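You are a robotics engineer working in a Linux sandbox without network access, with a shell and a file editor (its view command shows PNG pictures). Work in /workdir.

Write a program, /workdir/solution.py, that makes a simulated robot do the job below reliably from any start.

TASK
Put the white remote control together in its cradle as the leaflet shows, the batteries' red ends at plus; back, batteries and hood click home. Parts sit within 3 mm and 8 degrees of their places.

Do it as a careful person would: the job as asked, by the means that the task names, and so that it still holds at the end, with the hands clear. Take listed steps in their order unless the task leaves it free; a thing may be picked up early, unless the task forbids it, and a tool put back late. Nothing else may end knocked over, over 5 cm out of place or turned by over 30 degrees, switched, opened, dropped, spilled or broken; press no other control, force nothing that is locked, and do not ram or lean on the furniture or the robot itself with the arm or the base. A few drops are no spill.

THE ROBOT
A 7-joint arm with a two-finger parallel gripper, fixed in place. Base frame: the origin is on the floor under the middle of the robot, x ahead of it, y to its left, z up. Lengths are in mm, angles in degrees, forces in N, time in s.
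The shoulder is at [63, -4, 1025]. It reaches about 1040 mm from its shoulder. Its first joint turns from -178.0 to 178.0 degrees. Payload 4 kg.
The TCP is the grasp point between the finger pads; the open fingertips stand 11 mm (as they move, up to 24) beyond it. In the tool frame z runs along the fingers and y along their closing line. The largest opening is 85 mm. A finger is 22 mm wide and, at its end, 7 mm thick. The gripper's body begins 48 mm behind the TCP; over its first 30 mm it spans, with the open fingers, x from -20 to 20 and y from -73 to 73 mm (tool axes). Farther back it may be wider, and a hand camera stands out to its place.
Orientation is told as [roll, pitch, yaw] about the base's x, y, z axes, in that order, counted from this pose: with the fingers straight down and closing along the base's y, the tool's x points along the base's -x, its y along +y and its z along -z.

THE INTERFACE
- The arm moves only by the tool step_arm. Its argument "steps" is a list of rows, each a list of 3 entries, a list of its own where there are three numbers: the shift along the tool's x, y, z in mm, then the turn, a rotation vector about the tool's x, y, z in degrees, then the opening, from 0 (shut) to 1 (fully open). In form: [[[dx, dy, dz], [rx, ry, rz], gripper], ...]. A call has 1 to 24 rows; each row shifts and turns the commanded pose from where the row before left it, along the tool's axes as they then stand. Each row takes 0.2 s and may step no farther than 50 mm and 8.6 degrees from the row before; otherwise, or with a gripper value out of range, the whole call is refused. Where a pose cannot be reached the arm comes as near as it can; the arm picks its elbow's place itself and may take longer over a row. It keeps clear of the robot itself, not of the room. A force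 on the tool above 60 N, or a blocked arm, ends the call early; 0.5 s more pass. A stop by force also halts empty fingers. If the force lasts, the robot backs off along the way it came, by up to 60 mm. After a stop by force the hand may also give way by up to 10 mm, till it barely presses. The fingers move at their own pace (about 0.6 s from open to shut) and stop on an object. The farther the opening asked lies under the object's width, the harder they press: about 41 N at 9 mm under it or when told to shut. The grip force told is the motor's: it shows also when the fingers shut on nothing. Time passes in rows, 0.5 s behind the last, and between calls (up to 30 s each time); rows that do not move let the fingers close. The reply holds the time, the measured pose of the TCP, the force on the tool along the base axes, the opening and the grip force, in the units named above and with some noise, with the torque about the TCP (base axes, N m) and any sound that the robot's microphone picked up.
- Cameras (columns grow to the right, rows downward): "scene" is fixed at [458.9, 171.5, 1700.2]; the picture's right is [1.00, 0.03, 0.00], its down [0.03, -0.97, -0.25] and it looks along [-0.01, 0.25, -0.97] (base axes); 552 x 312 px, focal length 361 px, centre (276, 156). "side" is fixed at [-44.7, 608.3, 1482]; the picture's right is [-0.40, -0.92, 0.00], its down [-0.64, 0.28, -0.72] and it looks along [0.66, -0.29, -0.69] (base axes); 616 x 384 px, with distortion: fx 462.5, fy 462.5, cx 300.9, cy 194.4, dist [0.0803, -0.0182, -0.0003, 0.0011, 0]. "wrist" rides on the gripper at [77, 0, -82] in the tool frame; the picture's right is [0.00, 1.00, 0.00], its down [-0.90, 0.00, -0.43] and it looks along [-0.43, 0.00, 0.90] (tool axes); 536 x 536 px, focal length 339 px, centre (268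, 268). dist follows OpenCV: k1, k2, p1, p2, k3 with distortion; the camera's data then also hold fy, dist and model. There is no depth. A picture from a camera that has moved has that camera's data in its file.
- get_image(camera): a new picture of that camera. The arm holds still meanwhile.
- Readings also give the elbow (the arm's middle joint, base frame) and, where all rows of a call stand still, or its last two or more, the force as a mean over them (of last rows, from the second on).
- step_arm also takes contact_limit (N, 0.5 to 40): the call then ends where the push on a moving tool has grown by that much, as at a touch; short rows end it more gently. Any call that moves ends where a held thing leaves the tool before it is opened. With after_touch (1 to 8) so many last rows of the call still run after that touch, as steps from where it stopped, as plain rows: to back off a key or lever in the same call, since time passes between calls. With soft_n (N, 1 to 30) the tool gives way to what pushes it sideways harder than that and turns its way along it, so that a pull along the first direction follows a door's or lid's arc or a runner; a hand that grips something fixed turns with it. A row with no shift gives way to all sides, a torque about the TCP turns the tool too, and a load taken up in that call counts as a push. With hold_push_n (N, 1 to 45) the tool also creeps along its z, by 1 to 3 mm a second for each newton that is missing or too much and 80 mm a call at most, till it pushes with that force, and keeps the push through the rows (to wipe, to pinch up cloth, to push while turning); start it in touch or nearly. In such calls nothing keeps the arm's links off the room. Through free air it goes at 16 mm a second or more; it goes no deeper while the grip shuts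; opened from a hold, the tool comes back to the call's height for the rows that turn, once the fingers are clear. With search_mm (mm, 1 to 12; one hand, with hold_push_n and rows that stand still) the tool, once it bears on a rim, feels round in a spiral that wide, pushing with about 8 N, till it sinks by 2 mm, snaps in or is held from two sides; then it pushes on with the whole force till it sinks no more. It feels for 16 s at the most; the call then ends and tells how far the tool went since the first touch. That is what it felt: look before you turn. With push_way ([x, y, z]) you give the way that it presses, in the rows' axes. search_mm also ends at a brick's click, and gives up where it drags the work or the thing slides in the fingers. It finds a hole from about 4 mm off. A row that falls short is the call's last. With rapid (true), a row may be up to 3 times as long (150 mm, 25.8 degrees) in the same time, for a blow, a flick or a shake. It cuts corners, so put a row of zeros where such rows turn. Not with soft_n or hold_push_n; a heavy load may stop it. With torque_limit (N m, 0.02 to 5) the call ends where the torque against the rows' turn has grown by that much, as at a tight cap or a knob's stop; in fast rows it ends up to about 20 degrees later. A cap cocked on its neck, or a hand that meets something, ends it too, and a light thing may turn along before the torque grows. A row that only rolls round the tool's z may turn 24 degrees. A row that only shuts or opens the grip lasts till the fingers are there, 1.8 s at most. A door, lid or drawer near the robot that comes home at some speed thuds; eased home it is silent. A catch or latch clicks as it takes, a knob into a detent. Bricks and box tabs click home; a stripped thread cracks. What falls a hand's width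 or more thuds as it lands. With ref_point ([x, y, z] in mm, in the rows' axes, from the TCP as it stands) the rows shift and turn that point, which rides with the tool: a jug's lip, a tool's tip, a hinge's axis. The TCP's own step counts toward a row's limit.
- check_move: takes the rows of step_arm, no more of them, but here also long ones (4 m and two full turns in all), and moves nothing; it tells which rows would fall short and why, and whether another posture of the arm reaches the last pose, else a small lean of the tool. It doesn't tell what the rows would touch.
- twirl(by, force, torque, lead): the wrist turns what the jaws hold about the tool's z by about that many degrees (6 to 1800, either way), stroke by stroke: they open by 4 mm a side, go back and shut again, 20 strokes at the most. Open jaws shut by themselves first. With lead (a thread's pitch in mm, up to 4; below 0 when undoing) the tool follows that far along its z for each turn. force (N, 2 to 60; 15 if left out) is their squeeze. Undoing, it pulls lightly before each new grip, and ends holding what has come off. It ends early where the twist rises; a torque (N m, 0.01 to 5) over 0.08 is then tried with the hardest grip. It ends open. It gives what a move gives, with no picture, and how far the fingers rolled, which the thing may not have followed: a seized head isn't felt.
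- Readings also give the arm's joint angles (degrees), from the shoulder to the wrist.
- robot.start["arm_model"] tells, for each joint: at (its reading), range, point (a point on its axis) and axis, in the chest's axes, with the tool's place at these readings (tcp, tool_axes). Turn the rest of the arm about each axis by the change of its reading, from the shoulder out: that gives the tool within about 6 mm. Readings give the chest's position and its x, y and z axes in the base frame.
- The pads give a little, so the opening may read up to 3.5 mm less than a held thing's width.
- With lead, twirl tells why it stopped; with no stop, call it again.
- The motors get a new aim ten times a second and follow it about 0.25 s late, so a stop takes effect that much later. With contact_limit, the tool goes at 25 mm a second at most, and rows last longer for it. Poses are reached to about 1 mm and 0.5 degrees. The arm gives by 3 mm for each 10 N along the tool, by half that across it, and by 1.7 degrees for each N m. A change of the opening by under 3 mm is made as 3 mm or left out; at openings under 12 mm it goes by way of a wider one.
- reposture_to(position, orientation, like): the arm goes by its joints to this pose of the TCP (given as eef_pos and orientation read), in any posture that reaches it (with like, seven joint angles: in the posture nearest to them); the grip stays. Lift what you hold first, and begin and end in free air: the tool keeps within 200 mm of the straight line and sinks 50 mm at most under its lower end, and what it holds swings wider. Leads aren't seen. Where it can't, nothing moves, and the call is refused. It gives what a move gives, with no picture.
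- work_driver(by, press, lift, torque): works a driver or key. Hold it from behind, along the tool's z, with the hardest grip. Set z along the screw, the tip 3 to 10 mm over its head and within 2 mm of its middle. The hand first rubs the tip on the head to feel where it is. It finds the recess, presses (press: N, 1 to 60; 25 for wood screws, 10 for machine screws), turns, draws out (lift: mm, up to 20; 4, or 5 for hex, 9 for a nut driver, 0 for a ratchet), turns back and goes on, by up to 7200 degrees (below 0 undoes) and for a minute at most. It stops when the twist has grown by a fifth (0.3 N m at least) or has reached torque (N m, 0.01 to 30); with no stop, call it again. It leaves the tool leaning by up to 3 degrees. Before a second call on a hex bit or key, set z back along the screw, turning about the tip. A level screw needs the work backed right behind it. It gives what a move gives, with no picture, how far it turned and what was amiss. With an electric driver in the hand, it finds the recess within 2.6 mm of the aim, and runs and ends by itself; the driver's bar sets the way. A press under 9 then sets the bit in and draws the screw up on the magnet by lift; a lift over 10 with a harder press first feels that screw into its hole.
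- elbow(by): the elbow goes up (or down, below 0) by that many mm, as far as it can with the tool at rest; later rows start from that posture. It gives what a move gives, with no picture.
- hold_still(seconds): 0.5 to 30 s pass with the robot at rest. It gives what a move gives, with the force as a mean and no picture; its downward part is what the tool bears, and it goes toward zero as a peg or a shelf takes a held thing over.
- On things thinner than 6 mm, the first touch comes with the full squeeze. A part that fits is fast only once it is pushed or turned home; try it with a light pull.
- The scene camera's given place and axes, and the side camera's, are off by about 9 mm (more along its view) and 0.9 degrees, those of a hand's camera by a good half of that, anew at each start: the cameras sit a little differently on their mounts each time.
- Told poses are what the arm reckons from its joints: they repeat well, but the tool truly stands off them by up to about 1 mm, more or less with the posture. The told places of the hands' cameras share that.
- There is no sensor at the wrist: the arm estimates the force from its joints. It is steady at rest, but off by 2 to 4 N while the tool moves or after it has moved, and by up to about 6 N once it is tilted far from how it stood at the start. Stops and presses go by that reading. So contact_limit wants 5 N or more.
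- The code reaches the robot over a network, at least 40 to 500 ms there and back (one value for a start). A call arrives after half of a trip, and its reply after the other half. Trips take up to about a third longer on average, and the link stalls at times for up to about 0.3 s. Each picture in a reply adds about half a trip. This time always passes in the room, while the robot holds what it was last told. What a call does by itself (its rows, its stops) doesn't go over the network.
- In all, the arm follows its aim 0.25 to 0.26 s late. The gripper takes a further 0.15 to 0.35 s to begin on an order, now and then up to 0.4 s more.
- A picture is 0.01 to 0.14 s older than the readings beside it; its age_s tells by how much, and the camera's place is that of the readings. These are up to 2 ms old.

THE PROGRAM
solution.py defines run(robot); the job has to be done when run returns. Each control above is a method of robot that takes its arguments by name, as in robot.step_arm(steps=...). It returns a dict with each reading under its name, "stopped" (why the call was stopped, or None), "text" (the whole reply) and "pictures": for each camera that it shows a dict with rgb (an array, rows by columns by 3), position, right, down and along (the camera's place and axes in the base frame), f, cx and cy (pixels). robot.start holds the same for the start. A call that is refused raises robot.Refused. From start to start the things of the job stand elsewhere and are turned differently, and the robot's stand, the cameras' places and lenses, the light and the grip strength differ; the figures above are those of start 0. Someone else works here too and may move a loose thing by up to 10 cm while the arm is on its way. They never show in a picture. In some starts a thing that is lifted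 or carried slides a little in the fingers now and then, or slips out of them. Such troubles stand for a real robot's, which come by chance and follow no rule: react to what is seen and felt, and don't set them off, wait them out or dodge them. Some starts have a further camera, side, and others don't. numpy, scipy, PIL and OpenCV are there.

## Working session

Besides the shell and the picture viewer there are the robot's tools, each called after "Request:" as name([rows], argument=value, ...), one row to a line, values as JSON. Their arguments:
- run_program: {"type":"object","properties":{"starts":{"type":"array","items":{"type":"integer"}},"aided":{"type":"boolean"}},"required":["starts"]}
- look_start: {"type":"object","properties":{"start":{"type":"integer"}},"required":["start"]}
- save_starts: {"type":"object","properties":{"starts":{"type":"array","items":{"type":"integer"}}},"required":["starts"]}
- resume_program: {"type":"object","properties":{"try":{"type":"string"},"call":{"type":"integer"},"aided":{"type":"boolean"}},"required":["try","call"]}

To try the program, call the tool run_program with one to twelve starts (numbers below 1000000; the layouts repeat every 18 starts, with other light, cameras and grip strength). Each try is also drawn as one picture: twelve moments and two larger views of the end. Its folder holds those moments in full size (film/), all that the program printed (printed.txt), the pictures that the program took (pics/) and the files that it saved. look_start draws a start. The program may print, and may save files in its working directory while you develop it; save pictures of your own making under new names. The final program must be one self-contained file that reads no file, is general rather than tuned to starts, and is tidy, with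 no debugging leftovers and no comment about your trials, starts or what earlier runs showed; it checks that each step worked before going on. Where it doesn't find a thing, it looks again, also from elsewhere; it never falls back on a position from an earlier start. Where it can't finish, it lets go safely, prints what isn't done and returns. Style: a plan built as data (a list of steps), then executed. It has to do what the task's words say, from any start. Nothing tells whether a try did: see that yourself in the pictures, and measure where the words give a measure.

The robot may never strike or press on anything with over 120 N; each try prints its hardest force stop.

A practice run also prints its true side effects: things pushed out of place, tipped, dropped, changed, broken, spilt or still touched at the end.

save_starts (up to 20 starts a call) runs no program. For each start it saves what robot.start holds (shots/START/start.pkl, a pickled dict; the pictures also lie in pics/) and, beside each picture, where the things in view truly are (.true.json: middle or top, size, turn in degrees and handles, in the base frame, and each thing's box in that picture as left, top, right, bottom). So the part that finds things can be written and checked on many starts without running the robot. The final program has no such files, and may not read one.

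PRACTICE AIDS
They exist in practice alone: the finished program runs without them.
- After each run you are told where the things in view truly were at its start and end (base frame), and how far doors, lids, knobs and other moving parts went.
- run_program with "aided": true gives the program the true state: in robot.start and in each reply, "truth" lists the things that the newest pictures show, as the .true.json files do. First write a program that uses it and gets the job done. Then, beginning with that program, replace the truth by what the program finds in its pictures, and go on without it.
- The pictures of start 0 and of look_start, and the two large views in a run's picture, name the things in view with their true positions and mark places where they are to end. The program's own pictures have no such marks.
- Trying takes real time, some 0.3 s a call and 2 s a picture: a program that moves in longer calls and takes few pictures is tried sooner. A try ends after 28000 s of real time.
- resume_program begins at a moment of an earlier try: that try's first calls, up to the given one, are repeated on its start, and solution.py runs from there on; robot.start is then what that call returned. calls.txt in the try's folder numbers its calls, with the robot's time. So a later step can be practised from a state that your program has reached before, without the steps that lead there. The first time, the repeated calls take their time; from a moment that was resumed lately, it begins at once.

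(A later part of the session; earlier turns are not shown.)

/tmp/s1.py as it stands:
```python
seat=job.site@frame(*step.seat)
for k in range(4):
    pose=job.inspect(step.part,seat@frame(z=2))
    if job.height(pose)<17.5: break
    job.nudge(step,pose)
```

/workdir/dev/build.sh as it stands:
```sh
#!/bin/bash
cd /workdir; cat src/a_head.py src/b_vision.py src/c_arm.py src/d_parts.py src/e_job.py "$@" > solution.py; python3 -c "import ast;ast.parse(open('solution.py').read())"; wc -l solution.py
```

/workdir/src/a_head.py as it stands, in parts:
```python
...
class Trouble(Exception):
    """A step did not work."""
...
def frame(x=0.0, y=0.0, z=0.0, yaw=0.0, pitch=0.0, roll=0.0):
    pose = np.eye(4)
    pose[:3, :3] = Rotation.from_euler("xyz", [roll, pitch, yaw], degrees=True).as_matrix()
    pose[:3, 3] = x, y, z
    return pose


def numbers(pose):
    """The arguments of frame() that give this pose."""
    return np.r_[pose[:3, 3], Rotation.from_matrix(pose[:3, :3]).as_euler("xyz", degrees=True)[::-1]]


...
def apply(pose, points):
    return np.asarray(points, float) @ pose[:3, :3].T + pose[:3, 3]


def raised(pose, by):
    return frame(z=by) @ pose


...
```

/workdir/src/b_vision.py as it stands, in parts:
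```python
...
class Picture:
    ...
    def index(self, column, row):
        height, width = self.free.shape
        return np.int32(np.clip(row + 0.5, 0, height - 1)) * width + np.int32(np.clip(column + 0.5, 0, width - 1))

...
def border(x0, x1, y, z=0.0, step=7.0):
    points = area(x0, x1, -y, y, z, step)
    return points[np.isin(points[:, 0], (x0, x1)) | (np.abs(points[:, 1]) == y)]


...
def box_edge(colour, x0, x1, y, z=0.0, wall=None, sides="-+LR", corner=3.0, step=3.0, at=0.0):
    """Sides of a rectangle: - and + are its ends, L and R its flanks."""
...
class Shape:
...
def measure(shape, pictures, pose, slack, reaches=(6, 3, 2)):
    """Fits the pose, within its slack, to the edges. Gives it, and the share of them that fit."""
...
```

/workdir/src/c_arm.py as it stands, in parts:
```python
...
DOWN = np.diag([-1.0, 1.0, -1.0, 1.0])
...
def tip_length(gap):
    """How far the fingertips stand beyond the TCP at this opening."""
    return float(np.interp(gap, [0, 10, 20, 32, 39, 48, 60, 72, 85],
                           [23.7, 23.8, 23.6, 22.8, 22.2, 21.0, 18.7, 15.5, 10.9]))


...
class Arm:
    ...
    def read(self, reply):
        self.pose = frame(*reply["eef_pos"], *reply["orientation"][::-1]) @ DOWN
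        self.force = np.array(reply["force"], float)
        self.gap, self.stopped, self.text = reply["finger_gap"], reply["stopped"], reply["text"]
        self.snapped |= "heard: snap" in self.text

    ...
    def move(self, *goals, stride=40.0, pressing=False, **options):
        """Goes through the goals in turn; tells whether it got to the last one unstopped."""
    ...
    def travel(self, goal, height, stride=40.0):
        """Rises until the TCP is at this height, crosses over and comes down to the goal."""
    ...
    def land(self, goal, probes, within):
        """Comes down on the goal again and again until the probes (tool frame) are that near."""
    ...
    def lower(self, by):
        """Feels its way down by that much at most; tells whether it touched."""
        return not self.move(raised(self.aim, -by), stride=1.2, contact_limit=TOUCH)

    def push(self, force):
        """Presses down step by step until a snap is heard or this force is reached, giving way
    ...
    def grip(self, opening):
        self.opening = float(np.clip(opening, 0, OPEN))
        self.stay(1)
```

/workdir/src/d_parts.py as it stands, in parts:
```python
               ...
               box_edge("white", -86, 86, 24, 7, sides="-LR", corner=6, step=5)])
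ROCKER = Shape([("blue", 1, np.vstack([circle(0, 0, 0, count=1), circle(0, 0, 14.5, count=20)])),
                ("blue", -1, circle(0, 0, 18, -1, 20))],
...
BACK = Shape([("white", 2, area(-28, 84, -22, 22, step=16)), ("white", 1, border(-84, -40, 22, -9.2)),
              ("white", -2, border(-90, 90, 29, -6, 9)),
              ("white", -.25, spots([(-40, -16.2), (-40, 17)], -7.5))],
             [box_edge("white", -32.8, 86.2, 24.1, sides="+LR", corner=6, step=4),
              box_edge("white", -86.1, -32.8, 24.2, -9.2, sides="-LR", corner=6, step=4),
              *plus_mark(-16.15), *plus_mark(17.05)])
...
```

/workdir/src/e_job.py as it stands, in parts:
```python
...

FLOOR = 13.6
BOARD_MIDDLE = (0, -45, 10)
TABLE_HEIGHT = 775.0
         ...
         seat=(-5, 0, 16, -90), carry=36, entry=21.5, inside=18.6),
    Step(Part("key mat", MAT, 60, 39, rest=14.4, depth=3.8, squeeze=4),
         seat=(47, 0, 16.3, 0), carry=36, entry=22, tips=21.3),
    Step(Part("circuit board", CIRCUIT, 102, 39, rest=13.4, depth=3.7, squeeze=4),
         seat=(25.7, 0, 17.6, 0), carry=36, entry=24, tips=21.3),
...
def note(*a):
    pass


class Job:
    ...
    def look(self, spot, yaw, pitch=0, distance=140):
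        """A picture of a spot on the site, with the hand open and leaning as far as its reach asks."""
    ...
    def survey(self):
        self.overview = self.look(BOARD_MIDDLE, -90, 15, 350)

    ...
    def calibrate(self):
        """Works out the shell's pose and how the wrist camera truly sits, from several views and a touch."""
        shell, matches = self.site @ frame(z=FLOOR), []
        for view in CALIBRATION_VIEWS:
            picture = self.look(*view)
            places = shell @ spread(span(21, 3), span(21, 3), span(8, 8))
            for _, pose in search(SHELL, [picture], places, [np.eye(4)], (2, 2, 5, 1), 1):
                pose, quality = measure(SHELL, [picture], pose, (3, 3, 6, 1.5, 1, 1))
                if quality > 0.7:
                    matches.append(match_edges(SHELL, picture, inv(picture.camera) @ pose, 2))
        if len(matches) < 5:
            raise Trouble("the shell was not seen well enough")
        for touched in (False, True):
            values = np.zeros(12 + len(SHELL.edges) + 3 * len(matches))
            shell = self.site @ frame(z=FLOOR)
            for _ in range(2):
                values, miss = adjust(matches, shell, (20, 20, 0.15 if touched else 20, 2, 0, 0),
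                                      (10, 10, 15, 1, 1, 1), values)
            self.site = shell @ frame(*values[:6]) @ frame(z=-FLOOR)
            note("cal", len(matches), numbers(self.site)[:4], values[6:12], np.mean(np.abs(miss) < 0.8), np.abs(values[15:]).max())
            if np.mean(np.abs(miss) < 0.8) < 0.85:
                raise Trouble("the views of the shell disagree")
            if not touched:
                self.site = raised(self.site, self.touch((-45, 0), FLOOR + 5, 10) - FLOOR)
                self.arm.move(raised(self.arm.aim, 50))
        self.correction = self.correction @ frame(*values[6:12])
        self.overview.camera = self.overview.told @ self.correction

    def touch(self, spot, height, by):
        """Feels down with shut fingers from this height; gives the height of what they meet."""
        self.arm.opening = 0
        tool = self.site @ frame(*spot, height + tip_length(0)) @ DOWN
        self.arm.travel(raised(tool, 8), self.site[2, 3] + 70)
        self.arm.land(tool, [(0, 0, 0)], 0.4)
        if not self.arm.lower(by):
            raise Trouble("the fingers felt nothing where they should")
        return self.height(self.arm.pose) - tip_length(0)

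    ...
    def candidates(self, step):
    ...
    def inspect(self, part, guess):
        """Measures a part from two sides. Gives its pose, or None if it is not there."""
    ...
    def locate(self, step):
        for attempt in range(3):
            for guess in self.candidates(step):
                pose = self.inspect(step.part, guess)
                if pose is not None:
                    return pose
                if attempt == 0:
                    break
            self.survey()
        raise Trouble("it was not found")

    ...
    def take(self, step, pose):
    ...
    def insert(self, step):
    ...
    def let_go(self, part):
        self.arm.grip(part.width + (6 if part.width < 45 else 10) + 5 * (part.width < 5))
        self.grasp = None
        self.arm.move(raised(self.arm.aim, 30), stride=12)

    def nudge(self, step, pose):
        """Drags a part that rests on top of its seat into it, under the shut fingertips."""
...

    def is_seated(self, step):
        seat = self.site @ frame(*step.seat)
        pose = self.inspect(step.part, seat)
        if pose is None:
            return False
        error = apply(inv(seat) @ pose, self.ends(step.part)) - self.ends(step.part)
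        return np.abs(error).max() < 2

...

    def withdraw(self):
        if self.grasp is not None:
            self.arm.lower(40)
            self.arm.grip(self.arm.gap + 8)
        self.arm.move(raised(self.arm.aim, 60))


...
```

Request:
resume_program(try="014_start1", call=102)

```text
start 1: the program ran to its end; ended at 164 s after 21 calls; force stops 0; side effects: none; picture: runs/016_start1/film.png
truly, at the start (base frame, mm): round blue rocker middle [226.0, 495.0, 785.0], turned -45.0 degrees; black key mat middle [286.0, 435.0, 785.0], turned -45.0 degrees; green circuit board middle [322.0, 555.0, 789.0], turned -45.0 degrees; red window middle [551.0, 325.0, 788.0], turned -45.0 degrees; back shell middle [467.0, 262.0, 787.0], turned -45.0 degrees; yellow battery middle [580.0, 262.0, 785.0], turned -45.0 degrees; yellow battery middle [615.0, 297.0, 785.0], turned -45.0 degrees; white battery hood middle [353.0, 368.0, 784.0], turned -45.0 degrees; front shell middle [449.0, 421.0, 791.0], turned -45.0 degrees; thick cradle board middle [417.0, 389.0, 766.0], turned -45.0 degrees
truly, at the end (base frame, mm): round blue rocker middle [445.0, 424.0, 787.0], turned -46.0 degrees; black key mat middle [482.0, 387.0, 787.0], turned -45.0 degrees; green circuit board middle [322.0, 555.0, 789.0], turned -45.0 degrees; red window middle [551.0, 325.0, 788.0], turned -45.0 degrees; back shell middle [467.0, 262.0, 787.0], turned -45.0 degrees; yellow battery middle [580.0, 262.0, 785.0], turned -45.0 degrees; yellow battery middle [615.0, 297.0, 785.0], turned -45.0 degrees; white battery hood middle [353.0, 368.0, 784.0], turned -45.0 degrees; front shell middle [449.0, 420.0, 791.0], turned -45.0 degrees; thick cradle board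 middle [417.0, 389.0, 766.0], turned -45.0 degrees; remote leaflet middle [587.0, 566.0, 873.0], turned -44.0 degrees; frosted bottle middle [726.0, 711.0, 821.0], turned -135.0 degrees; blue bottle cap middle [726.0, 711.0, 898.0], turned -135.0 degrees
truly, parts that move: wipe pack lid turns from 0 (shut) to 150 (open) degrees: -0 at the start, -0 to -0 on the way, -0 at the end
```

```bash
cd /workdir && python3 dev/resume.py 014_start5 111 /tmp/s1.py
```

```text
934 solution.py
```

Request:
resume_program(try="014_start5", call=110)

```text
start 5: the program ran to its end; ended at 248 s after 53 calls; force stops 0; side effects: none; picture: runs/017_start5/film.png
truly, at the start (base frame, mm): round blue rocker middle [191.0, 601.0, 785.0], turned -45.0 degrees; black key mat middle [251.0, 541.0, 785.0], turned -45.0 degrees; green circuit board middle [286.0, 661.0, 789.0], turned -45.0 degrees; red window middle [516.0, 431.0, 788.0], turned -45.0 degrees; back shell middle [431.0, 368.0, 787.0], turned -45.0 degrees; yellow battery middle [544.0, 368.0, 785.0], turned -45.0 degrees; yellow battery middle [580.0, 403.0, 785.0], turned -45.0 degrees; white battery hood middle [318.0, 474.0, 784.0], turned -45.0 degrees; front shell middle [414.0, 527.0, 791.0], turned -45.0 degrees; thick cradle board middle [382.0, 495.0, 766.0], turned -45.0 degrees
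truly, at the end (base frame, mm): round blue rocker middle [410.0, 530.0, 787.0], turned -45.0 degrees; black key mat middle [445.0, 491.0, 792.0], turned -45.0 degrees; green circuit board middle [286.0, 661.0, 789.0], turned -45.0 degrees; red window middle [516.0, 431.0, 788.0], turned -45.0 degrees; back shell middle [431.0, 368.0, 787.0], turned -45.0 degrees; yellow battery middle [544.0, 368.0, 785.0], turned -45.0 degrees; yellow battery middle [580.0, 403.0, 785.0], turned -45.0 degrees; white battery hood middle [318.0, 474.0, 784.0], turned -45.0 degrees; front shell middle [414.0, 526.0, 791.0], turned -45.0 degrees; thick cradle board middle [382.0, 495.0, 766.0], turned -45.0 degrees; remote leaflet middle [581.0, 657.0, 873.0], turned -42.0 degrees; frosted bottle middle [690.0, 817.0, 821.0], turned -135.0 degrees; blue bottle cap middle [690.0, 817.0, 898.0], turned -135.0 degrees
truly, parts that move: wipe pack lid turns from 0 (shut) to 150 (open) degrees: -0 at the start, -0 to -0 on the way, -0 at the end
```

```bash
cd /workdir && cat runs/016*/log.txt runs/017*/log.txt
```

```text
[6|139] seen [46.68  1.93 20.44  0.04 -0.03 -0.07] q1.00 q1.00 s0.73
[14|155] nudged [0.2 0.2 0.4] [46.9  -0.24 41.22  0.14 -0.1   0.1 ]
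[21|164] seen [46.9  -0.49 16.53 -0.    0.09  0.09] q1.00 q1.00 s0.71
[21|164] cpu 0.37
[6|160] seen [47.14 -1.87 21.36 -0.24  0.01 -5.39] q1.00 q1.00 s0.79
[12|174] nudged [-1.2 -1.6  1.6] [47.31  0.7  44.54  0.11  0.2  -0.1 ]
[19|185] seen [47.63 -2.56 21.29 -0.25 -0.19 -5.47] q1.00 q1.00 s0.80
[26|200] nudged [-0.3  1.7  0.6] [47.1   0.63 44.44  0.01  0.    0.  ]
[33|210] seen [47.54 -2.28 21.52 -0.32  0.09 -5.21] q1.00 q1.00 s0.81
[39|224] nudged [-0.7 -1.   3.7] [47.17  0.28 44.64  0.51  0.2   0.  ]
[46|233] seen [47.75 -2.56 21.43 -0.25 -0.06 -5.29] q1.00 q1.00 s0.81
[52|247] nudged [-0.2  0.   2.6] [47.17  0.84 44.44  0.21  0.    0.1 ]
[53|248] cpu 0.81
```

```bash
cd /workdir && for r in 007 008 009 010; do echo $r $(grep -c '^==' runs/${r}_start4/printed.txt); done; f=$(grep -l '== mat 7' runs/0*_start4/printed.txt); echo $f; grep -E '^==|wait|lift|TRUTH' $f | cut -c1-125 | sed -e 's/e=\[[^]]*\]//' -e 's/p=\[[^]]*\]//' | head -70
```

```text
007 0
008 0
009 0
010 16
runs/010_start4/printed.txt
== mat 7 6 2
[wait] t=8.6  tip=7.69  F=[-0.5  0.4  0. ] gap=38.9 gf=7.8
[lift] t=9.4  tip=13.89  F=[-0.5 -0.6 -0.8] gap=38.9 gf=8.6
   TRUTH black key mat [-125.4 -104.7   18. ] yaw 0.0 tilt 1 [14. 21.]
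== mat 5 6 2
[wait] t=19.9  tip=9.49  F=[-0.   1.3  0.5] gap=38.9 gf=8.1
[lift] t=20.7  tip=15.39  F=[-1.   0.3 -0.5] gap=38.9 gf=8.1
   TRUTH black key mat [-125.4 -104.7   17. ] yaw 0.0 tilt 1 [14. 21.]
== mat 4 6 2
[wait] t=32.1  tip=10.19  F=[ 0.1 -0.5 -0.3] gap=38.9 gf=10.8
[lift] t=32.9  tip=16.09  F=[-0.3 -0.3  0. ] gap=38.9 gf=11.0
   TRUTH black key mat [-125.4 -104.7   17. ] yaw 0.0 tilt 0 [14. 20.]
== mat 3 6 2
[wait] t=42.4  tip=11.59  F=[-0.3 -0.4 -0.5] gap=38.9 gf=10.9
[lift] t=43.2  tip=17.69  F=[-0.2  0.4 -0.7] gap=38.9 gf=10.7
   TRUTH black key mat [-125.4 -104.7   18. ] yaw 0.0 tilt 0 [14. 21.]
== mat 2.2 6 2
[wait] t=50.7  tip=11.89  F=[0.4 0.8 0.8] gap=38.9 gf=8.1
[lift] t=51.4  tip=18.19  F=[-0.5  0.5 -0.8] gap=38.9 gf=8.4
   TRUTH black key mat [-125.4 -104.7   18. ] yaw 0.0 tilt 1 [14. 21.]
== mat 1.5 6 2
[wait] t=60.2  tip=13.64  F=[-0.4 -1.6  2.5] gap=37.2 gf=3.4
[lift] t=61.0  tip=18.67  F=[-0.8  0.6  0.3] gap=36.5 gf=0.0
   TRUTH black key mat [-125.4 -104.7   11. ] yaw 0.0 tilt 0 [ 8. 14.]
== mat 3 12 4
[wait] t=69.6  tip=11.09  F=[ 0.8 -0.5 -0.8] gap=38.9 gf=15.7
[lift] t=70.4  tip=17.69  F=[-1.  -0.7 -1.4] gap=38.9 gf=15.7
   TRUTH black key mat [-125.4 -104.7   18. ] yaw 0.0 tilt 1 [14. 21.]
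== mat 2.2 6 4
[wait] t=82.0  tip=11.26  F=[-0.7 -1.8 -0.7] gap=33.1 gf=1.3
[lift] t=83.3  tip=17.83  F=[ 0.4  0.4 -2. ] gap=36.0 gf=0.1
   TRUTH black key mat [-125.4 -108.9   11. ] yaw -2.0 tilt 0 [ 8. 14.]
== circuit 7 6 2
[wait] t=90.8  tip=6.39  F=[-0.4 -0.1  0.5] gap=38.9 gf=17.5
[lift] t=91.6  tip=13.19  F=[-1.   0.1 -1.4] gap=38.9 gf=18.0
   TRUTH green circuit board [-184.8    4.2   22. ] yaw 0.0 tilt 0 [19. 25.]
== circuit 5 6 2
[wait] t=100.3  tip=8.29  F=[-0.7  1.3  0.6] gap=38.9 gf=17.8
[lift] t=101.1  tip=14.69  F=[-0.5  2.2  0.4] gap=38.9 gf=17.9
   TRUTH green circuit board [-184.8    5.6   21. ] yaw 0.0 tilt 0 [18. 25.]
== circuit 4 6 2
[wait] t=108.6  tip=9.99  F=[-0.1  0.1 -0.8] gap=38.9 gf=17.9
[lift] t=109.4  tip=15.59  F=[-0.1 -0.4 -0.5] gap=38.9 gf=18.2
   TRUTH green circuit board [-185.5    4.9   21. ] yaw 0.0 tilt 0 [18. 24.]
== circuit 3 6 2
[wait] t=118.7  tip=10.59  F=[0.1 0.6 0.7] gap=38.9 gf=18.6
[lift] t=119.5  tip=16.39  F=[-0.4 -0.7 -0.4] gap=38.9 gf=18.0
   TRUTH green circuit board [-185.5    4.9   21. ] yaw 0.0 tilt 0 [18. 24.]
== circuit 2.2 6 2
[wait] t=129.4  tip=12.09  F=[ 0.8  0.1 -1.3] gap=36.7 gf=0.1
[lift] t=130.2  tip=18.49  F=[ 0.1  0.8 -0.9] gap=36.7 gf=0.2
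   TRUTH green circuit board [-185.5   13.4   15. ] yaw 1.0 tilt 0 [12. 18.]
== circuit 1.5 6 2
[wait] t=138.3  tip=13.29  F=[-0.5  0.8  2.2] gap=36.7 gf=0.0
[lift] t=139.1  tip=17.69  F=[-0.4  1.  -0.4] gap=36.7 gf=0.0
   TRUTH green circuit board [-185.5   13.4   15. ] yaw 0.0 tilt 0 [12. 18.]
== circuit 3 12 4
[wait] t=148.7  tip=10.09  F=[ 0.2  1.1 -0.6] gap=38.9 gf=19.0
[lift] t=149.4  tip=16.59  F=[ 0.1  0.  -0.6] gap=38.9 gf=19.0
   TRUTH green circuit board [-184.8   12.7   22. ] yaw 0.0 tilt 0 [18. 25.]
== circuit 2.2 6 4
[wait] t=158.4  tip=11.09  F=[-0.4  0.8  0.3] gap=38.9 gf=18.5
[lift] t=159.2  tip=17.59  F=[-0.5 -0.4 -0.4] gap=38.9 gf=18.6
   TRUTH green circuit board [-184.8   12.7   22. ] yaw 0.0 tilt 0 [18. 25.]
```

```bash
cd /workdir && python3 - <<'E'
s=open('src/d_parts.py').read()
s=s.replace('ROCKER = Shape(','''RIM = Shape([("white", 1, border(-85, 85, 23, step=10)), ("white", -1, border(-90, 90, 28, step=10))],
            [box_edge("white", -86, 86, 24, sides="-LR", corner=6, step=2.5),
             *(box_edge("white", -86, 86, 2.5, sides="+", corner=0, step=1, at=y) for y in (-16, 16))])
ROCKER = Shape(''')
open('src/d_parts.py','w').write(s)
s=open('src/e_job.py').read()
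s=s.replace('rest=14.4, depth=3.8','rest=14.4, depth=3.2').replace('rest=13.4, depth=3.7','rest=13.4, depth=3.3').replace('tips=21.3','tips=21.2')
s=s.replace('''    def touch(self, spot''','''    def follow_shell(self):
        """The shell has some play in its cradle; this keeps the site with it."""
        closed = [step for step in self.done if step.part.shape is BACK]
        shape, height = (BACK, closed[0].seat[2]) if closed else (RIM, RIM_HEIGHT)
        picture = self.look((0, 0, height), -90, 0, 170)
        pose, quality = measure(shape, [picture], raised(self.site, height), (1, 1, 0.1, 0.5, 0, 0))
        note("follow", numbers(inv(raised(self.site, height)) @ pose)[:4], quality)
        if quality < 0.6:
            raise Trouble("the shell has left its place")
        self.site = raised(pose, self.site[2, 3] - pose[2, 3])

    def touch(self, spot''')
s=s.replace("FLOOR = 13.6\n","FLOOR, RIM_HEIGHT = 13.6, 20.6\n")
s=s.replace('''        for attempt in range(3):
            for guess in self.candidates(step):
                pose = self.inspect(step.part, guess)
                if pose is not None:
                    return pose
                if attempt == 0:
                    break
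            self.survey()
''','''        for attempt in range(3):
            self.survey()
            for guess in self.candidates(step):
                pose = self.inspect(step.part, guess)
                if pose is not None:
                    return pose
''')
s=s.replace("        self.overview.camera = self.overview.told @ self.correction\n","")
i=s.index('    def is_seated'); j=s.index('    def withdraw')
s=s[:i]+'''    def centre(self, step):
        """Shuts the fingers just over the rim, which pushes a part that caught on it to the middle."""
        arm, width = self.arm, step.part.width
        arm.opening = width + 14
        tool = self.site @ frame(*step.seat[:2], step.tips - 0.2 + tip_length(width), step.seat[3]) @ DOWN
        arm.travel(raised(tool, 10), self.site[2, 3] + 70)
        if not arm.lower(9):
            arm.land(tool, [(0, 0, 20)], 0.3)
            arm.grip(width + 0.5)
            arm.grip(width + 6)
        arm.move(raised(arm.aim, 30))

    def misfit(self, step, pose):
        """How far the part's corners are from where they belong."""
        part = step.part
        corners = np.array([(x * part.length / 2, y * part.width / 2, 0) for x in (-1, 1) for y in (-1, 1)])
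        return apply(inv(self.site @ frame(*step.seat)) @ pose, corners) - corners

    def fit(self, step):
        arm, part = self.arm, step.part
        self.follow_shell()
        self.take(step, self.locate(step))
        self.insert(step)
        if step.press == "held":
            note("snap", arm.push(48), numbers(inv(self.site @ frame(*step.seat)) @ arm.pose @ self.grasp))
        self.let_go(part)
        if step.press == "tips":
            self.inspect(part, self.site @ frame(*step.seat) @ frame(z=5.5))
            arm.snapped = False
            note("touch", self.touch(step.seat[:2], step.seat[2] + 14, 12))
            note("snap", arm.push(48), self.height(arm.pose) - tip_length(0))
            arm.move(raised(arm.aim, 30))
        for _ in range(6):
            pose = self.inspect(part, self.site @ frame(*step.seat))
            if pose is None:
                break
            misfit = self.misfit(step, pose)
            if np.abs(misfit).max() < 2 and (arm.snapped or not step.press):
                return
            if step.inside or step.press:
                break
            if step.seat[2] + misfit[:, 2].max() > RIM_HEIGHT + 1.5 and np.abs(misfit[:, 1]).max() > 1.2:
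                self.centre(step)
            else:
                self.nudge(step, pose)
        raise Trouble("it does not sit in its place")

'''+s[j:]
open('src/e_job.py','w').write(s)
E
dev/build.sh dev/debug.py
```

```text
953 solution.py
```

Request:
run_program(starts=[0,2,3,6,7,8,9,10,11,12,13,14], aided=true)

```text
start 0: the program ran to its end; ended at 41 s after 30 calls; force stops 0; side effects: none; picture: runs/018_start0/film.png
truly, at the start (base frame, mm): round blue rocker middle [332.0, 530.0, 785.0], turned -45.0 degrees; black key mat middle [392.0, 470.0, 785.0], turned -45.0 degrees; green circuit board middle [428.0, 591.0, 789.0], turned -45.0 degrees; red window middle [658.0, 361.0, 788.0], turned -45.0 degrees; back shell middle [573.0, 297.0, 787.0], turned -45.0 degrees; yellow battery middle [686.0, 297.0, 785.0], turned -45.0 degrees; yellow battery middle [721.0, 332.0, 785.0], turned -45.0 degrees; white battery hood middle [460.0, 403.0, 784.0], turned -45.0 degrees; thick cradle board middle [523.0, 424.0, 766.0], turned -45.0 degrees; front shell middle [555.0, 456.0, 791.0], turned -45.0 degrees
truly, at the end (base frame, mm): round blue rocker middle [332.0, 530.0, 785.0], turned -45.0 degrees; black key mat middle [392.0, 470.0, 785.0], turned -45.0 degrees; green circuit board middle [428.0, 591.0, 789.0], turned -45.0 degrees; red window middle [658.0, 361.0, 788.0], turned -45.0 degrees; back shell middle [573.0, 297.0, 787.0], turned -45.0 degrees; yellow battery middle [686.0, 297.0, 785.0], turned -45.0 degrees; yellow battery middle [721.0, 332.0, 785.0], turned -45.0 degrees; white battery hood middle [460.0, 403.0, 784.0], turned -45.0 degrees; front shell middle [555.0, 456.0, 791.0], turned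 -45.0 degrees; thick cradle board middle [523.0, 424.0, 766.0], turned -45.0 degrees; remote leaflet middle [701.0, 623.0, 873.0], turned -43.0 degrees; blue bottle cap middle [832.0, 746.0, 898.0], turned -135.0 degrees; frosted bottle middle [832.0, 746.0, 821.0], turned -135.0 degrees; wipe pack lid middle [481.0, 927.0, 790.0], turned to -0.0 degrees (shut 0.0, open 150.0)
truly, parts that move: wipe pack lid turns from 0 (shut) to 150 (open) degrees: -0 at the start, -0 to -0 on the way, -0 at the end
Stopped: the fingers felt nothing where they should. Not done: rocker, key mat, circuit board, window, back, battery, battery, hood

start 2: the program ran to its end; ended at 416 s after 340 calls; force stops 0; side effects: none; picture: runs/018_start2/film.png
truly, at the start (base frame, mm): round blue rocker middle [226.0, 424.0, 785.0], turned -45.0 degrees; black key mat middle [286.0, 364.0, 785.0], turned -45.0 degrees; green circuit board middle [322.0, 484.0, 789.0], turned -45.0 degrees; red window middle [552.0, 255.0, 788.0], turned -45.0 degrees; back shell middle [467.0, 191.0, 787.0], turned -45.0 degrees; yellow battery middle [580.0, 191.0, 785.0], turned -45.0 degrees; yellow battery middle [615.0, 226.0, 785.0], turned -45.0 degrees; white battery hood middle [354.0, 297.0, 784.0], turned -45.0 degrees; front shell middle [449.0, 350.0, 791.0], turned -45.0 degrees; thick cradle board middle [417.0, 318.0, 766.0], turned -45.0 degrees; remote leaflet middle [617.0, 496.0, 873.0], turned -46.0 degrees
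truly, at the end (base frame, mm): round blue rocker middle [446.0, 354.0, 787.0], turned -38.0 degrees; black key mat middle [483.0, 317.0, 787.0], turned -44.0 degrees; green circuit board middle [468.0, 332.0, 794.0], turned -45.0 degrees; red window middle [508.0, 292.0, 794.0], turned -45.0 degrees; back shell middle [449.0, 350.0, 798.0], turned -45.0 degrees; yellow battery middle [580.0, 191.0, 785.0], turned -45.0 degrees; yellow battery middle [404.0, 386.0, 798.0], turned -45.0 degrees; white battery hood middle [354.0, 297.0, 784.0], turned -45.0 degrees; front shell middle [449.0, 350.0, 791.0], turned -45.0 degrees; thick cradle board middle [417.0, 318.0, 766.0], turned -45.0 degrees; remote leaflet middle [617.0, 496.0, 873.0], turned -46.0 degrees; wipe pack lid middle [375.0, 821.0, 790.0], turned to -0.0 degrees (shut 0.0, open 150.0)
truly, parts that move: wipe pack lid turns from 0 (shut) to 150 (open) degrees: -0 at the start, -0 to -0 on the way, -0 at the end
Stopped: the fingers felt nothing where they should. Not done: battery, battery, hood

start 3: the program ran to its end; ended at 655 s after 457 calls; force stops 0; side effects: none; picture: runs/018_start3/film.png
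truly, at the start (base frame, mm): round blue rocker middle [226.0, 636.0, 785.0], turned -45.0 degrees; black key mat middle [286.0, 576.0, 785.0], turned -45.0 degrees; green circuit board middle [322.0, 697.0, 789.0], turned -45.0 degrees; red window middle [551.0, 467.0, 788.0], turned -45.0 degrees; back shell middle [467.0, 403.0, 787.0], turned -45.0 degrees; yellow battery middle [580.0, 403.0, 785.0], turned -45.0 degrees; yellow battery middle [615.0, 439.0, 785.0], turned -45.0 degrees; white battery hood middle [353.0, 509.0, 784.0], turned -45.0 degrees
truly, at the end (base frame, mm): round blue rocker middle [445.0, 566.0, 787.0], turned -47.0 degrees; black key mat middle [482.0, 530.0, 787.0], turned -45.0 degrees; green circuit board middle [467.0, 545.0, 794.0], turned -44.0 degrees; red window middle [507.0, 504.0, 794.0], turned -45.0 degrees; back shell middle [449.0, 563.0, 798.0], turned -45.0 degrees; yellow battery middle [413.0, 608.0, 798.0], turned -45.0 degrees; yellow battery middle [404.0, 599.0, 798.0], turned -45.0 degrees; white battery hood middle [406.0, 606.0, 801.0], turned -45.0 degrees; front shell middle [449.0, 563.0, 791.0], turned -45.0 degrees; thick cradle board middle [417.0, 530.0, 766.0], turned -45.0 degrees; remote leaflet middle [585.0, 718.0, 873.0], turned -46.0 degrees; frosted bottle middle [726.0, 852.0, 821.0], turned -135.0 degrees
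truly, parts that move: wipe pack lid turns from 0 (shut) to 150 (open) degrees: -0 at the start, -0 to -0 on the way, -0 at the end
The remote control is put together.

start 6: the program ran to its end; ended at 609 s after 426 calls; force stops 0; side effects: none; picture: runs/018_start6/film.png
truly, at the start (base frame, mm): round blue rocker middle [120.0, 601.0, 785.0], turned -45.0 degrees; black key mat middle [180.0, 541.0, 785.0], turned -45.0 degrees; green circuit board middle [216.0, 661.0, 789.0], turned -45.0 degrees; red window middle [445.0, 431.0, 788.0], turned -45.0 degrees; back shell middle [361.0, 368.0, 787.0], turned -45.0 degrees; yellow battery middle [474.0, 368.0, 785.0], turned -45.0 degrees; yellow battery middle [509.0, 403.0, 785.0], turned -45.0 degrees; white battery hood middle [247.0, 474.0, 784.0], turned -45.0 degrees; thick cradle board middle [311.0, 495.0, 766.0], turned -45.0 degrees; front shell middle [343.0, 527.0, 791.0], turned -45.0 degrees
truly, at the end (base frame, mm): round blue rocker middle [338.0, 531.0, 787.0], turned -45.0 degrees; black key mat middle [375.0, 494.0, 787.0], turned -45.0 degrees; green circuit board middle [360.0, 510.0, 794.0], turned -45.0 degrees; red window middle [400.0, 469.0, 794.0], turned -45.0 degrees; back shell middle [342.0, 527.0, 798.0], turned -45.0 degrees; yellow battery middle [307.0, 572.0, 798.0], turned -46.0 degrees; yellow battery middle [297.0, 563.0, 798.0], turned -46.0 degrees; white battery hood middle [300.0, 570.0, 801.0], turned -45.0 degrees; front shell middle [342.0, 527.0, 791.0], turned -45.0 degrees; thick cradle board middle [311.0, 495.0, 766.0], turned -45.0 degrees; remote leaflet middle [473.0, 693.0, 873.0], turned -43.0 degrees; blue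 bottle cap middle [620.0, 817.0, 898.0], turned -135.0 degrees; frosted bottle middle [620.0, 817.0, 821.0], turned -135.0 degrees
truly, parts that move: wipe pack lid turns from 0 (shut) to 150 (open) degrees: -0 at the start, -0 to -0 on the way, -0 at the end
Stopped: it does not sit in its place. Not done: hood

start 7: the program ran to its end; ended at 534 s after 425 calls; force stops 0; side effects: none; picture: runs/018_start7/film.png
truly, at the start (base frame, mm): round blue rocker middle [262.0, 460.0, 785.0], turned -45.0 degrees; black key mat middle [322.0, 400.0, 785.0], turned -45.0 degrees; green circuit board middle [357.0, 520.0, 789.0], turned -45.0 degrees; red window middle [587.0, 290.0, 788.0], turned -45.0 degrees; back shell middle [502.0, 226.0, 787.0], turned -45.0 degrees; yellow battery middle [615.0, 226.0, 785.0], turned -45.0 degrees; yellow battery middle [651.0, 262.0, 785.0], turned -45.0 degrees; white battery hood middle [389.0, 332.0, 784.0], turned -45.0 degrees; thick cradle board middle [453.0, 354.0, 766.0], turned -45.0 degrees; front shell middle [484.0, 385.0, 791.0], turned -45.0 degrees
truly, at the end (base frame, mm): round blue rocker middle [480.0, 389.0, 787.0], turned -44.0 degrees; black key mat middle [517.0, 353.0, 787.0], turned -45.0 degrees; green circuit board middle [501.0, 368.0, 794.0], turned -45.0 degrees; red window middle [542.0, 327.0, 794.0], turned -45.0 degrees; back shell middle [484.0, 385.0, 798.0], turned -45.0 degrees; yellow battery middle [448.0, 431.0, 798.0], turned -45.0 degrees; yellow battery middle [438.0, 421.0, 798.0], turned -45.0 degrees; white battery hood middle [441.0, 428.0, 801.0], turned -45.0 degrees; front shell middle [484.0, 385.0, 791.0], turned -45.0 degrees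; thick cradle board middle [453.0, 354.0, 766.0], turned -45.0 degrees; remote leaflet middle [651.0, 521.0, 873.0], turned -46.0 degrees; frosted bottle middle [761.0, 675.0, 821.0], turned -135.0 degrees
truly, parts that move: wipe pack lid turns from 0 (shut) to 150 (open) degrees: -0 at the start, -0 to -0 on the way, -0 at the end
The remote control is put together.

start 8: the program ran to its end; ended at 226 s after 148 calls; force stops 0; side effects: none; picture: runs/018_start8/film.png
truly, at the start (base frame, mm): round blue rocker middle [297.0, 495.0, 785.0], turned -45.0 degrees; black key mat middle [357.0, 435.0, 785.0], turned -45.0 degrees; green circuit board middle [392.0, 555.0, 789.0], turned -45.0 degrees; red window middle [622.0, 325.0, 788.0], turned -45.0 degrees; back shell middle [537.0, 262.0, 787.0], turned -45.0 degrees; yellow battery middle [650.0, 262.0, 785.0], turned -45.0 degrees; yellow battery middle [686.0, 297.0, 785.0], turned -45.0 degrees; white battery hood middle [424.0, 368.0, 784.0], turned -45.0 degrees; front shell middle [520.0, 421.0, 791.0], turned -45.0 degrees; thick cradle board middle [488.0, 389.0, 766.0], turned -45.0 degrees
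truly, at the end (base frame, mm): round blue rocker middle [513.0, 435.0, 792.0], turned 75.0 degrees; black key mat middle [553.0, 388.0, 787.0], turned -45.0 degrees; green circuit board middle [497.0, 427.0, 797.0], turned -29.0 degrees; red window middle [622.0, 325.0, 788.0], turned -45.0 degrees; back shell middle [537.0, 262.0, 787.0], turned -45.0 degrees; yellow battery middle [650.0, 262.0, 785.0], turned -45.0 degrees; yellow battery middle [686.0, 297.0, 785.0], turned -45.0 degrees; white battery hood middle [424.0, 368.0, 784.0], turned -45.0 degrees; front shell middle [520.0, 421.0, 791.0], turned -45.0 degrees; thick cradle board middle [488.0, 389.0, 766.0], turned -45.0 degrees; remote leaflet middle [675.0, 557.0, 873.0], turned -45.0 degrees; blue bottle cap middle [797.0, 711.0, 898.0], turned -135.0 degrees; frosted bottle middle [797.0, 711.0, 821.0], turned -135.0 degrees
truly, parts that move: wipe pack lid turns from 0 (shut) to 150 (open) degrees: -0 at the start, -0 to -0 on the way, -0 at the end
Stopped: it does not sit in its place. Not done: circuit board, window, back, battery, battery, hood

start 9: the program ran to its end; ended at 131 s after 102 calls; force stops 0; side effects: none; picture: runs/018_start9/film.png
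truly, at the start (base frame, mm): round blue rocker middle [120.0, 530.0, 785.0], turned -45.0 degrees; black key mat middle [180.0, 470.0, 785.0], turned -45.0 degrees; green circuit board middle [216.0, 590.0, 789.0], turned -45.0 degrees; red window middle [445.0, 361.0, 788.0], turned -45.0 degrees; back shell middle [361.0, 297.0, 787.0], turned -45.0 degrees; yellow battery middle [474.0, 297.0, 785.0], turned -45.0 degrees; yellow battery middle [509.0, 332.0, 785.0], turned -45.0 degrees; white battery hood middle [247.0, 403.0, 784.0], turned -45.0 degrees; front shell middle [343.0, 456.0, 791.0], turned -45.0 degrees; thick cradle board middle [311.0, 424.0, 766.0], turned -45.0 degrees
truly, at the end (base frame, mm): round blue rocker middle [340.0, 461.0, 787.0], turned -45.0 degrees; black key mat middle [377.0, 424.0, 787.0], turned -45.0 degrees; green circuit board middle [216.0, 590.0, 789.0], turned -45.0 degrees; red window middle [445.0, 361.0, 788.0], turned -45.0 degrees; back shell middle [361.0, 297.0, 787.0], turned -45.0 degrees; yellow battery middle [474.0, 297.0, 785.0], turned -45.0 degrees; yellow battery middle [509.0, 332.0, 785.0], turned -45.0 degrees; white battery hood middle [247.0, 403.0, 784.0], turned -45.0 degrees; front shell middle [343.0, 457.0, 791.0], turned -45.0 degrees; thick cradle board middle [311.0, 424.0, 766.0], turned -45.0 degrees; remote leaflet middle [472.0, 615.0, 873.0], turned -44.0 degrees; blue bottle cap middle [620.0, 746.0, 898.0], turned -135.0 degrees; frosted bottle middle [620.0, 746.0, 821.0], turned -135.0 degrees
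truly, parts that move: wipe pack lid turns from 0 (shut) to 150 (open) degrees: -0 at the start, -0 to -0 on the way, -0 at the end
Stopped: the part slipped out of the fingers. Not done: key mat, circuit board, window, back, battery, battery, hood

start 10: the program ran to its end; ended at 139 s after 95 calls; force stops 0; side effects: none; picture: runs/018_start10/film.png
truly, at the start (base frame, mm): round blue rocker middle [155.0, 636.0, 785.0], turned -45.0 degrees; black key mat middle [216.0, 576.0, 785.0], turned -45.0 degrees; green circuit board middle [251.0, 697.0, 789.0], turned -45.0 degrees; red window middle [481.0, 467.0, 788.0], turned -45.0 degrees; back shell middle [396.0, 403.0, 787.0], turned -45.0 degrees; yellow battery middle [509.0, 403.0, 785.0], turned -45.0 degrees; yellow battery middle [544.0, 439.0, 785.0], turned -45.0 degrees; white battery hood middle [283.0, 509.0, 784.0], turned -45.0 degrees
truly, at the end (base frame, mm): round blue rocker middle [375.0, 567.0, 787.0], turned -45.0 degrees; black key mat middle [215.0, 576.0, 785.0], turned -45.0 degrees; green circuit board middle [251.0, 697.0, 789.0], turned -45.0 degrees; red window middle [481.0, 467.0, 788.0], turned -45.0 degrees; back shell middle [396.0, 403.0, 787.0], turned -45.0 degrees; yellow battery middle [509.0, 403.0, 785.0], turned -45.0 degrees; yellow battery middle [544.0, 439.0, 785.0], turned -45.0 degrees; white battery hood middle [283.0, 509.0, 784.0], turned -45.0 degrees; thick cradle board middle [346.0, 530.0, 766.0], turned -45.0 degrees; front shell middle [378.0, 563.0, 791.0], turned -45.0 degrees; remote leaflet middle [547.0, 711.0, 873.0], turned -44.0 degrees
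truly, parts that move: wipe pack lid turns from 0 (shut) to 150 (open) degrees: -0 at the start, -0 to -0 on the way, -0 at the end
Stopped: the fingers did not close on it. Not done: key mat, circuit board, window, back, battery, battery, hood

start 11: the program ran to its end; ended at 553 s after 453 calls; force stops 0; side effects: none; picture: runs/018_start11/film.png
truly, at the start (base frame, mm): round blue rocker middle [191.0, 601.0, 785.0], turned -45.0 degrees; black key mat middle [251.0, 541.0, 785.0], turned -45.0 degrees; green circuit board middle [286.0, 661.0, 789.0], turned -45.0 degrees; red window middle [516.0, 431.0, 788.0], turned -45.0 degrees; back shell middle [431.0, 368.0, 787.0], turned -45.0 degrees; yellow battery middle [544.0, 368.0, 785.0], turned -45.0 degrees; yellow battery middle [580.0, 403.0, 785.0], turned -45.0 degrees; white battery hood middle [318.0, 474.0, 784.0], turned -45.0 degrees; thick cradle board middle [382.0, 495.0, 766.0], turned -45.0 degrees; front shell middle [414.0, 527.0, 791.0], turned -45.0 degrees
truly, at the end (base frame, mm): round blue rocker middle [410.0, 531.0, 787.0], turned -47.0 degrees; black key mat middle [447.0, 494.0, 787.0], turned -45.0 degrees; green circuit board middle [432.0, 510.0, 794.0], turned -44.0 degrees; red window middle [472.0, 469.0, 794.0], turned -45.0 degrees; back shell middle [414.0, 527.0, 798.0], turned -45.0 degrees; yellow battery middle [368.0, 563.0, 798.0], turned -46.0 degrees; yellow battery middle [378.0, 572.0, 798.0], turned -46.0 degrees; white battery hood middle [371.0, 570.0, 801.0], turned -45.0 degrees; front shell middle [414.0, 527.0, 791.0], turned -45.0 degrees; thick cradle board middle [382.0, 495.0, 766.0], turned -45.0 degrees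; remote leaflet middle [545.0, 693.0, 873.0], turned -45.0 degrees; blue bottle cap middle [691.0, 816.0, 898.0], turned -135.0 degrees; frosted bottle middle [691.0, 816.0, 821.0], turned -135.0 degrees
truly, parts that move: wipe pack lid turns from 0 (shut) to 150 (open) degrees: -0 at the start, -0 to -0 on the way, -0 at the end
The remote control is put together.

start 12: the program ran to its end; ended at 380 s after 342 calls; force stops 0; side effects: none; picture: runs/018_start12/film.png
truly, at the start (base frame, mm): round blue rocker middle [262.0, 460.0, 785.0], turned -45.0 degrees; black key mat middle [322.0, 400.0, 785.0], turned -45.0 degrees; green circuit board middle [357.0, 520.0, 789.0], turned -45.0 degrees; red window middle [587.0, 290.0, 788.0], turned -45.0 degrees; back shell middle [502.0, 226.0, 787.0], turned -45.0 degrees; yellow battery middle [615.0, 226.0, 785.0], turned -45.0 degrees; yellow battery middle [650.0, 262.0, 785.0], turned -45.0 degrees; white battery hood middle [389.0, 332.0, 784.0], turned -45.0 degrees; front shell middle [484.0, 385.0, 791.0], turned -45.0 degrees; thick cradle board middle [452.0, 354.0, 766.0], turned -45.0 degrees
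truly, at the end (base frame, mm): round blue rocker middle [480.0, 389.0, 787.0], turned -50.0 degrees; black key mat middle [517.0, 352.0, 787.0], turned -45.0 degrees; green circuit board middle [501.0, 368.0, 794.0], turned -45.0 degrees; red window middle [542.0, 327.0, 794.0], turned -45.0 degrees; back shell middle [484.0, 385.0, 798.0], turned -45.0 degrees; yellow battery middle [448.0, 431.0, 798.0], turned -45.0 degrees; yellow battery middle [438.0, 421.0, 798.0], turned -45.0 degrees; white battery hood middle [389.0, 332.0, 784.0], turned -45.0 degrees; front shell middle [484.0, 385.0, 791.0], turned -45.0 degrees; thick cradle board middle [452.0, 354.0, 766.0], turned -45.0 degrees; remote leaflet middle [650.0, 514.0, 873.0], turned -47.0 degrees; blue bottle cap middle [761.0, 675.0, 898.0], turned -135.0 degrees; wipe pack lid middle [410.0, 856.0, 790.0], turned to -0.0 degrees (shut 0.0, open 150.0); wet wipe pack middle [410.0, 855.0, 766.0], turned 157.0 degrees
truly, parts that move: wipe pack lid turns from 0 (shut) to 150 (open) degrees: -0 at the start, -0 to -0 on the way, -0 at the end
Stopped: the fingers felt nothing where they should. Not done: battery, hood

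start 13: the program ran to its end; ended at 558 s after 442 calls; force stops 0; side effects: none; picture: runs/018_start13/film.png
truly, at the start (base frame, mm): round blue rocker middle [191.0, 672.0, 785.0], turned -45.0 degrees; black key mat middle [251.0, 612.0, 785.0], turned -45.0 degrees; green circuit board middle [286.0, 732.0, 789.0], turned -45.0 degrees; red window middle [516.0, 502.0, 788.0], turned -45.0 degrees; back shell middle [431.0, 438.0, 787.0], turned -45.0 degrees; yellow battery middle [544.0, 439.0, 785.0], turned -45.0 degrees; yellow battery middle [580.0, 474.0, 785.0], turned -45.0 degrees; white battery hood middle [318.0, 545.0, 784.0], turned -45.0 degrees
truly, at the end (base frame, mm): round blue rocker middle [410.0, 602.0, 787.0], turned -51.0 degrees; black key mat middle [446.0, 565.0, 787.0], turned -45.0 degrees; green circuit board middle [431.0, 581.0, 794.0], turned -45.0 degrees; red window middle [472.0, 540.0, 794.0], turned -45.0 degrees; back shell middle [414.0, 598.0, 798.0], turned -45.0 degrees; yellow battery middle [368.0, 634.0, 798.0], turned -46.0 degrees; yellow battery middle [378.0, 644.0, 798.0], turned -45.0 degrees; white battery hood middle [371.0, 641.0, 801.0], turned -45.0 degrees; front shell middle [414.0, 598.0, 791.0], turned -45.0 degrees; thick cradle board middle [382.0, 566.0, 766.0], turned -45.0 degrees; remote leaflet middle [575.0, 750.0, 873.0], turned -49.0 degrees; blue bottle cap middle [690.0, 887.0, 898.0], turned -135.0 degrees; frosted bottle middle [690.0, 887.0, 821.0], turned -135.0 degrees
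truly, parts that move: wipe pack lid turns from 0 (shut) to 150 (open) degrees: -0 at the start, -0 to -0 on the way, -0 at the end
The remote control is put together.

start 14: the program ran to its end; ended at 552 s after 444 calls; force stops 0; side effects: none; picture: runs/018_start14/film.png
truly, at the start (base frame, mm): round blue rocker middle [297.0, 566.0, 785.0], turned -45.0 degrees; black key mat middle [357.0, 506.0, 785.0], turned -45.0 degrees; green circuit board middle [392.0, 626.0, 789.0], turned -45.0 degrees; red window middle [622.0, 396.0, 788.0], turned -45.0 degrees; back shell middle [537.0, 332.0, 787.0], turned -45.0 degrees; yellow battery middle [650.0, 332.0, 785.0], turned -45.0 degrees; yellow battery middle [686.0, 368.0, 785.0], turned -45.0 degrees; white battery hood middle [424.0, 438.0, 784.0], turned -45.0 degrees
truly, at the end (base frame, mm): round blue rocker middle [515.0, 496.0, 787.0], turned -45.0 degrees; black key mat middle [552.0, 459.0, 787.0], turned -45.0 degrees; green circuit board middle [537.0, 474.0, 794.0], turned -45.0 degrees; red window middle [577.0, 434.0, 794.0], turned -45.0 degrees; back shell middle [519.0, 492.0, 798.0], turned -45.0 degrees; yellow battery middle [483.0, 537.0, 798.0], turned -46.0 degrees; yellow battery middle [474.0, 527.0, 798.0], turned -46.0 degrees; white battery hood middle [477.0, 534.0, 801.0], turned -45.0 degrees; front shell middle [519.0, 492.0, 791.0], turned -45.0 degrees; thick cradle board middle [488.0, 460.0, 766.0], turned -45.0 degrees; remote leaflet middle [687.0, 639.0, 873.0], turned -44.0 degrees
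truly, parts that move: wipe pack lid turns from 0 (shut) to 150 (open) degrees: -0 at the start, -0 to -0 on the way, -0 at the end
The remote control is put together.
```

```bash
cd /workdir && for s in 0 2 12 6 9 10; do echo "--- $s"; tail -n 9 runs/018_start$s/log.txt | cut -c1-150; done; echo --- 8; sed -n '/== circuit/,$p' runs/018_start8/log.txt | cut -c1-150; grep -h '   !' runs/018_start*/log.txt | grep -v 'heard: snap' | cut -c1-160
```

```text
--- 0
[25|33] cal 7 [555.18 455.98 774.8  -44.88] [ 4.39 -6.66 -5.07  0.21  0.07 -0.13] 1.00 0.15
[30|41] cpu 1.14
--- 2
[326|396] held [-0.1  -0.01  0.14  0.12 -0.02  0.  ] q0.78 q0.31 q0.14
[326|396] over [-0.02  0.27  7.98  0.03  0.14  0.  ]
[331|403]       T yellow battery [204.9 -20.7  10.5] yaw -0.10 tilt 0 [ 5.5 15.5]
[331|403]       T yellow battery [-57.4  -6.6  29.5] yaw -0.10 tilt 0 [23.5 34.5]
[334|408]       T yellow battery [204.9 -20.7  10.5] yaw -0.10 tilt 0 [ 5.5 15.5]
[334|408]       T yellow battery [-57.4  -6.6  29.5] yaw -0.10 tilt 0 [23.5 34.5]
[334|408] seen [-56.95  -6.75  29.98  -0.06   0.4    0.  ] q0.99 q0.99 s1.00
[339|415]    ! heard: snap [-0.7, -1.3, 3.8]
[340|416] cpu 7.41
--- 12
[321|356]       T yellow battery [-56.6   6.6  44.5] yaw -0.20 tilt 0 [39.5 50.5]
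[321|356] held [-0.06  0.07  0.15 -0.02 -0.06  0.  ] q0.84 q0.37 q0.16
[328|362]       T yellow battery [-56.6   6.6  33.5] yaw -0.20 tilt 1 [27.5 38.5]
[328|362] held [-0.11 -0.07  0.14  0.08  0.02  0.  ] q0.91 q0.65 q0.16
[328|362] over [-0.03 -0.23  9.73 -0.    0.18  0.2 ]
[333|368]       T yellow battery [-57.3   7.3  29.5] yaw -0.20 tilt 6 [22.5 35.5]
[336|372] seen [-57.17   6.5   29.09  -0.4   -1.65   0.  ] q0.98 q0.98 s0.73
[341|379]    ! heard: snap [1.0, 0.6, 3.6]
[342|380] cpu 8.09
--- 6
[409|584] held [-0.03  0.04  0.05  0.06  0.11  0.  ] q0.88 q0.63 q0.64
[409|584] over [ 0.28 -0.04  6.92 -0.03  0.03 -0.05]
[410|587] down True [ 0.11  0.72  1.32 -0.03  0.13  0.15]
[415|592]    ! heard: snap [-0.8, -1.9, 12.9]
[417|594] snap True [ 0.13  0.39  0.42 -0.03  0.33  0.25]
[422|602]       T red window [82.  -1.  19.2] yaw -0.30 tilt 0 [13.2 25.2]
[422|602]       T white battery hood [-60.2   0.6  26.2] yaw -0.30 tilt 0 [22.2 31.2]
[425|606] seen [-60.36   0.34  32.76  -0.34   1.55  -0.05] q1.00 q1.00 s0.47
[426|608] cpu 9.88
--- 9
[73|94] follow [ 0.28  0.3   0.04 -0.  ] 1.00
[76|98] cand 0.85@[-125. -105.   14.   -0.] 0.51@[-124. -105.   15.  180.] 0.37@[-138. -105.   15.  180.]
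[85|110] seen [-125.29 -105.2    14.54    0.02    0.04    0.07] q1.00 q1.00 s0.99
[95|122]       T black key mat [-124.7 -105.1   33.7] yaw -0.10 tilt 1 [29.7 36.7]
[95|122] held [ 0.19 -0.01  0.14 -0.16  0.03  0.21] q1.00 q0.80 q1.00
[98|126]       T black key mat [47.2  0.1 31.7] yaw -0.10 tilt 0 [28.7 35.7]
[98|126] held [-0.01  0.    0.01  0.01 -0.02  0.14] q1.00 q1.00 q0.51
[99|127]    ! stopped in row 2: the held thing left the tool; the commanded pose is now the measured one [-1.7, -0.4, 1.6]
[102|131] cpu 2.80
--- 10
[64|94] over [ 0.05  0.01  5.73  0.04 -0.55 -0.1 ]
[65|97] down True [-0.17 -0.07  1.13  0.04 -0.55 -0.1 ]
[71|106]       T round blue rocker [-4.6  0.4 11.7] yaw 0.00 tilt 0 [ 8.7 14.7]
[74|110] seen [ -4.83   0.38  16.   -90.     0.97  -0.35] q1.00 q1.00 s1.00
[74|110] == key mat
[77|114] follow [ 0.2  -0.12 -0.01 -0.04] 1.00
[80|117] cand 0.86@[-126. -105.   12.    0.] 0.52@[-127. -106.    7. -180.] 0.37@[-138. -105.   14. -180.]
[89|129] seen [-124.81 -105.68   14.47    0.01   -0.04    0.1 ] q1.00 q1.00 s1.00
[95|139] cpu 2.54
--- 8
[109|166] == circuit board
[112|171] follow [ 0.06  0.24  0.03 -0.05] 1.00
[115|175] cand 0.74@[-185.    5.   13.    0.] 0.50@[-182.    5.   19. -180.] 0.40@[-223.    5.   15.   -0.]
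[124|189] seen [-185.14    4.27   13.57    0.09    0.06    0.14] q0.98 q0.98 s0.99
[133|202]       T green circuit board [-185.2    3.7   37.9] yaw 0.20 tilt 0 [33.9 40.9]
[133|202] held [-0.37 -0.03 -0.11 -0.03 -0.14  0.06] q0.92 q0.92 q0.47
[136|207]       T green circuit board [26.2 -0.5 36.9] yaw 0.20 tilt 0 [33.9 39.9]
[136|207] held [ 0.13  0.   -0.21  0.01 -0.05  0.  ] q0.96 q0.96 q0.98
[139|211]       T green circuit board [25.5  0.3 25.9] yaw 0.20 tilt 0 [22.9 28.9]
[139|211] held [ 0.1  -0.03 -0.01  0.02  0.2   0.01] q0.96 q0.96 q0.97
[139|211] over [ 0.18 -0.19  6.24  0.1   0.08  0.18]
[144|219]       T round blue rocker [-14.8   5.1  17.9] yaw 120.20 tilt 4 [12.9 21.9]
[144|219]       T green circuit board [-20.4 -11.9  22.9] yaw 16.20 tilt 176 [16.9 28.9]
[147|224] seen [17.63 -0.46 23.72 16.22  1.3   3.42] q0.25 q0.37 s0.25
[148|226] cpu 3.86
[99|127]    ! stopped in row 2: the held thing left the tool; the commanded pose is now the measured one [-1.7, -0.4, 1.6]
```

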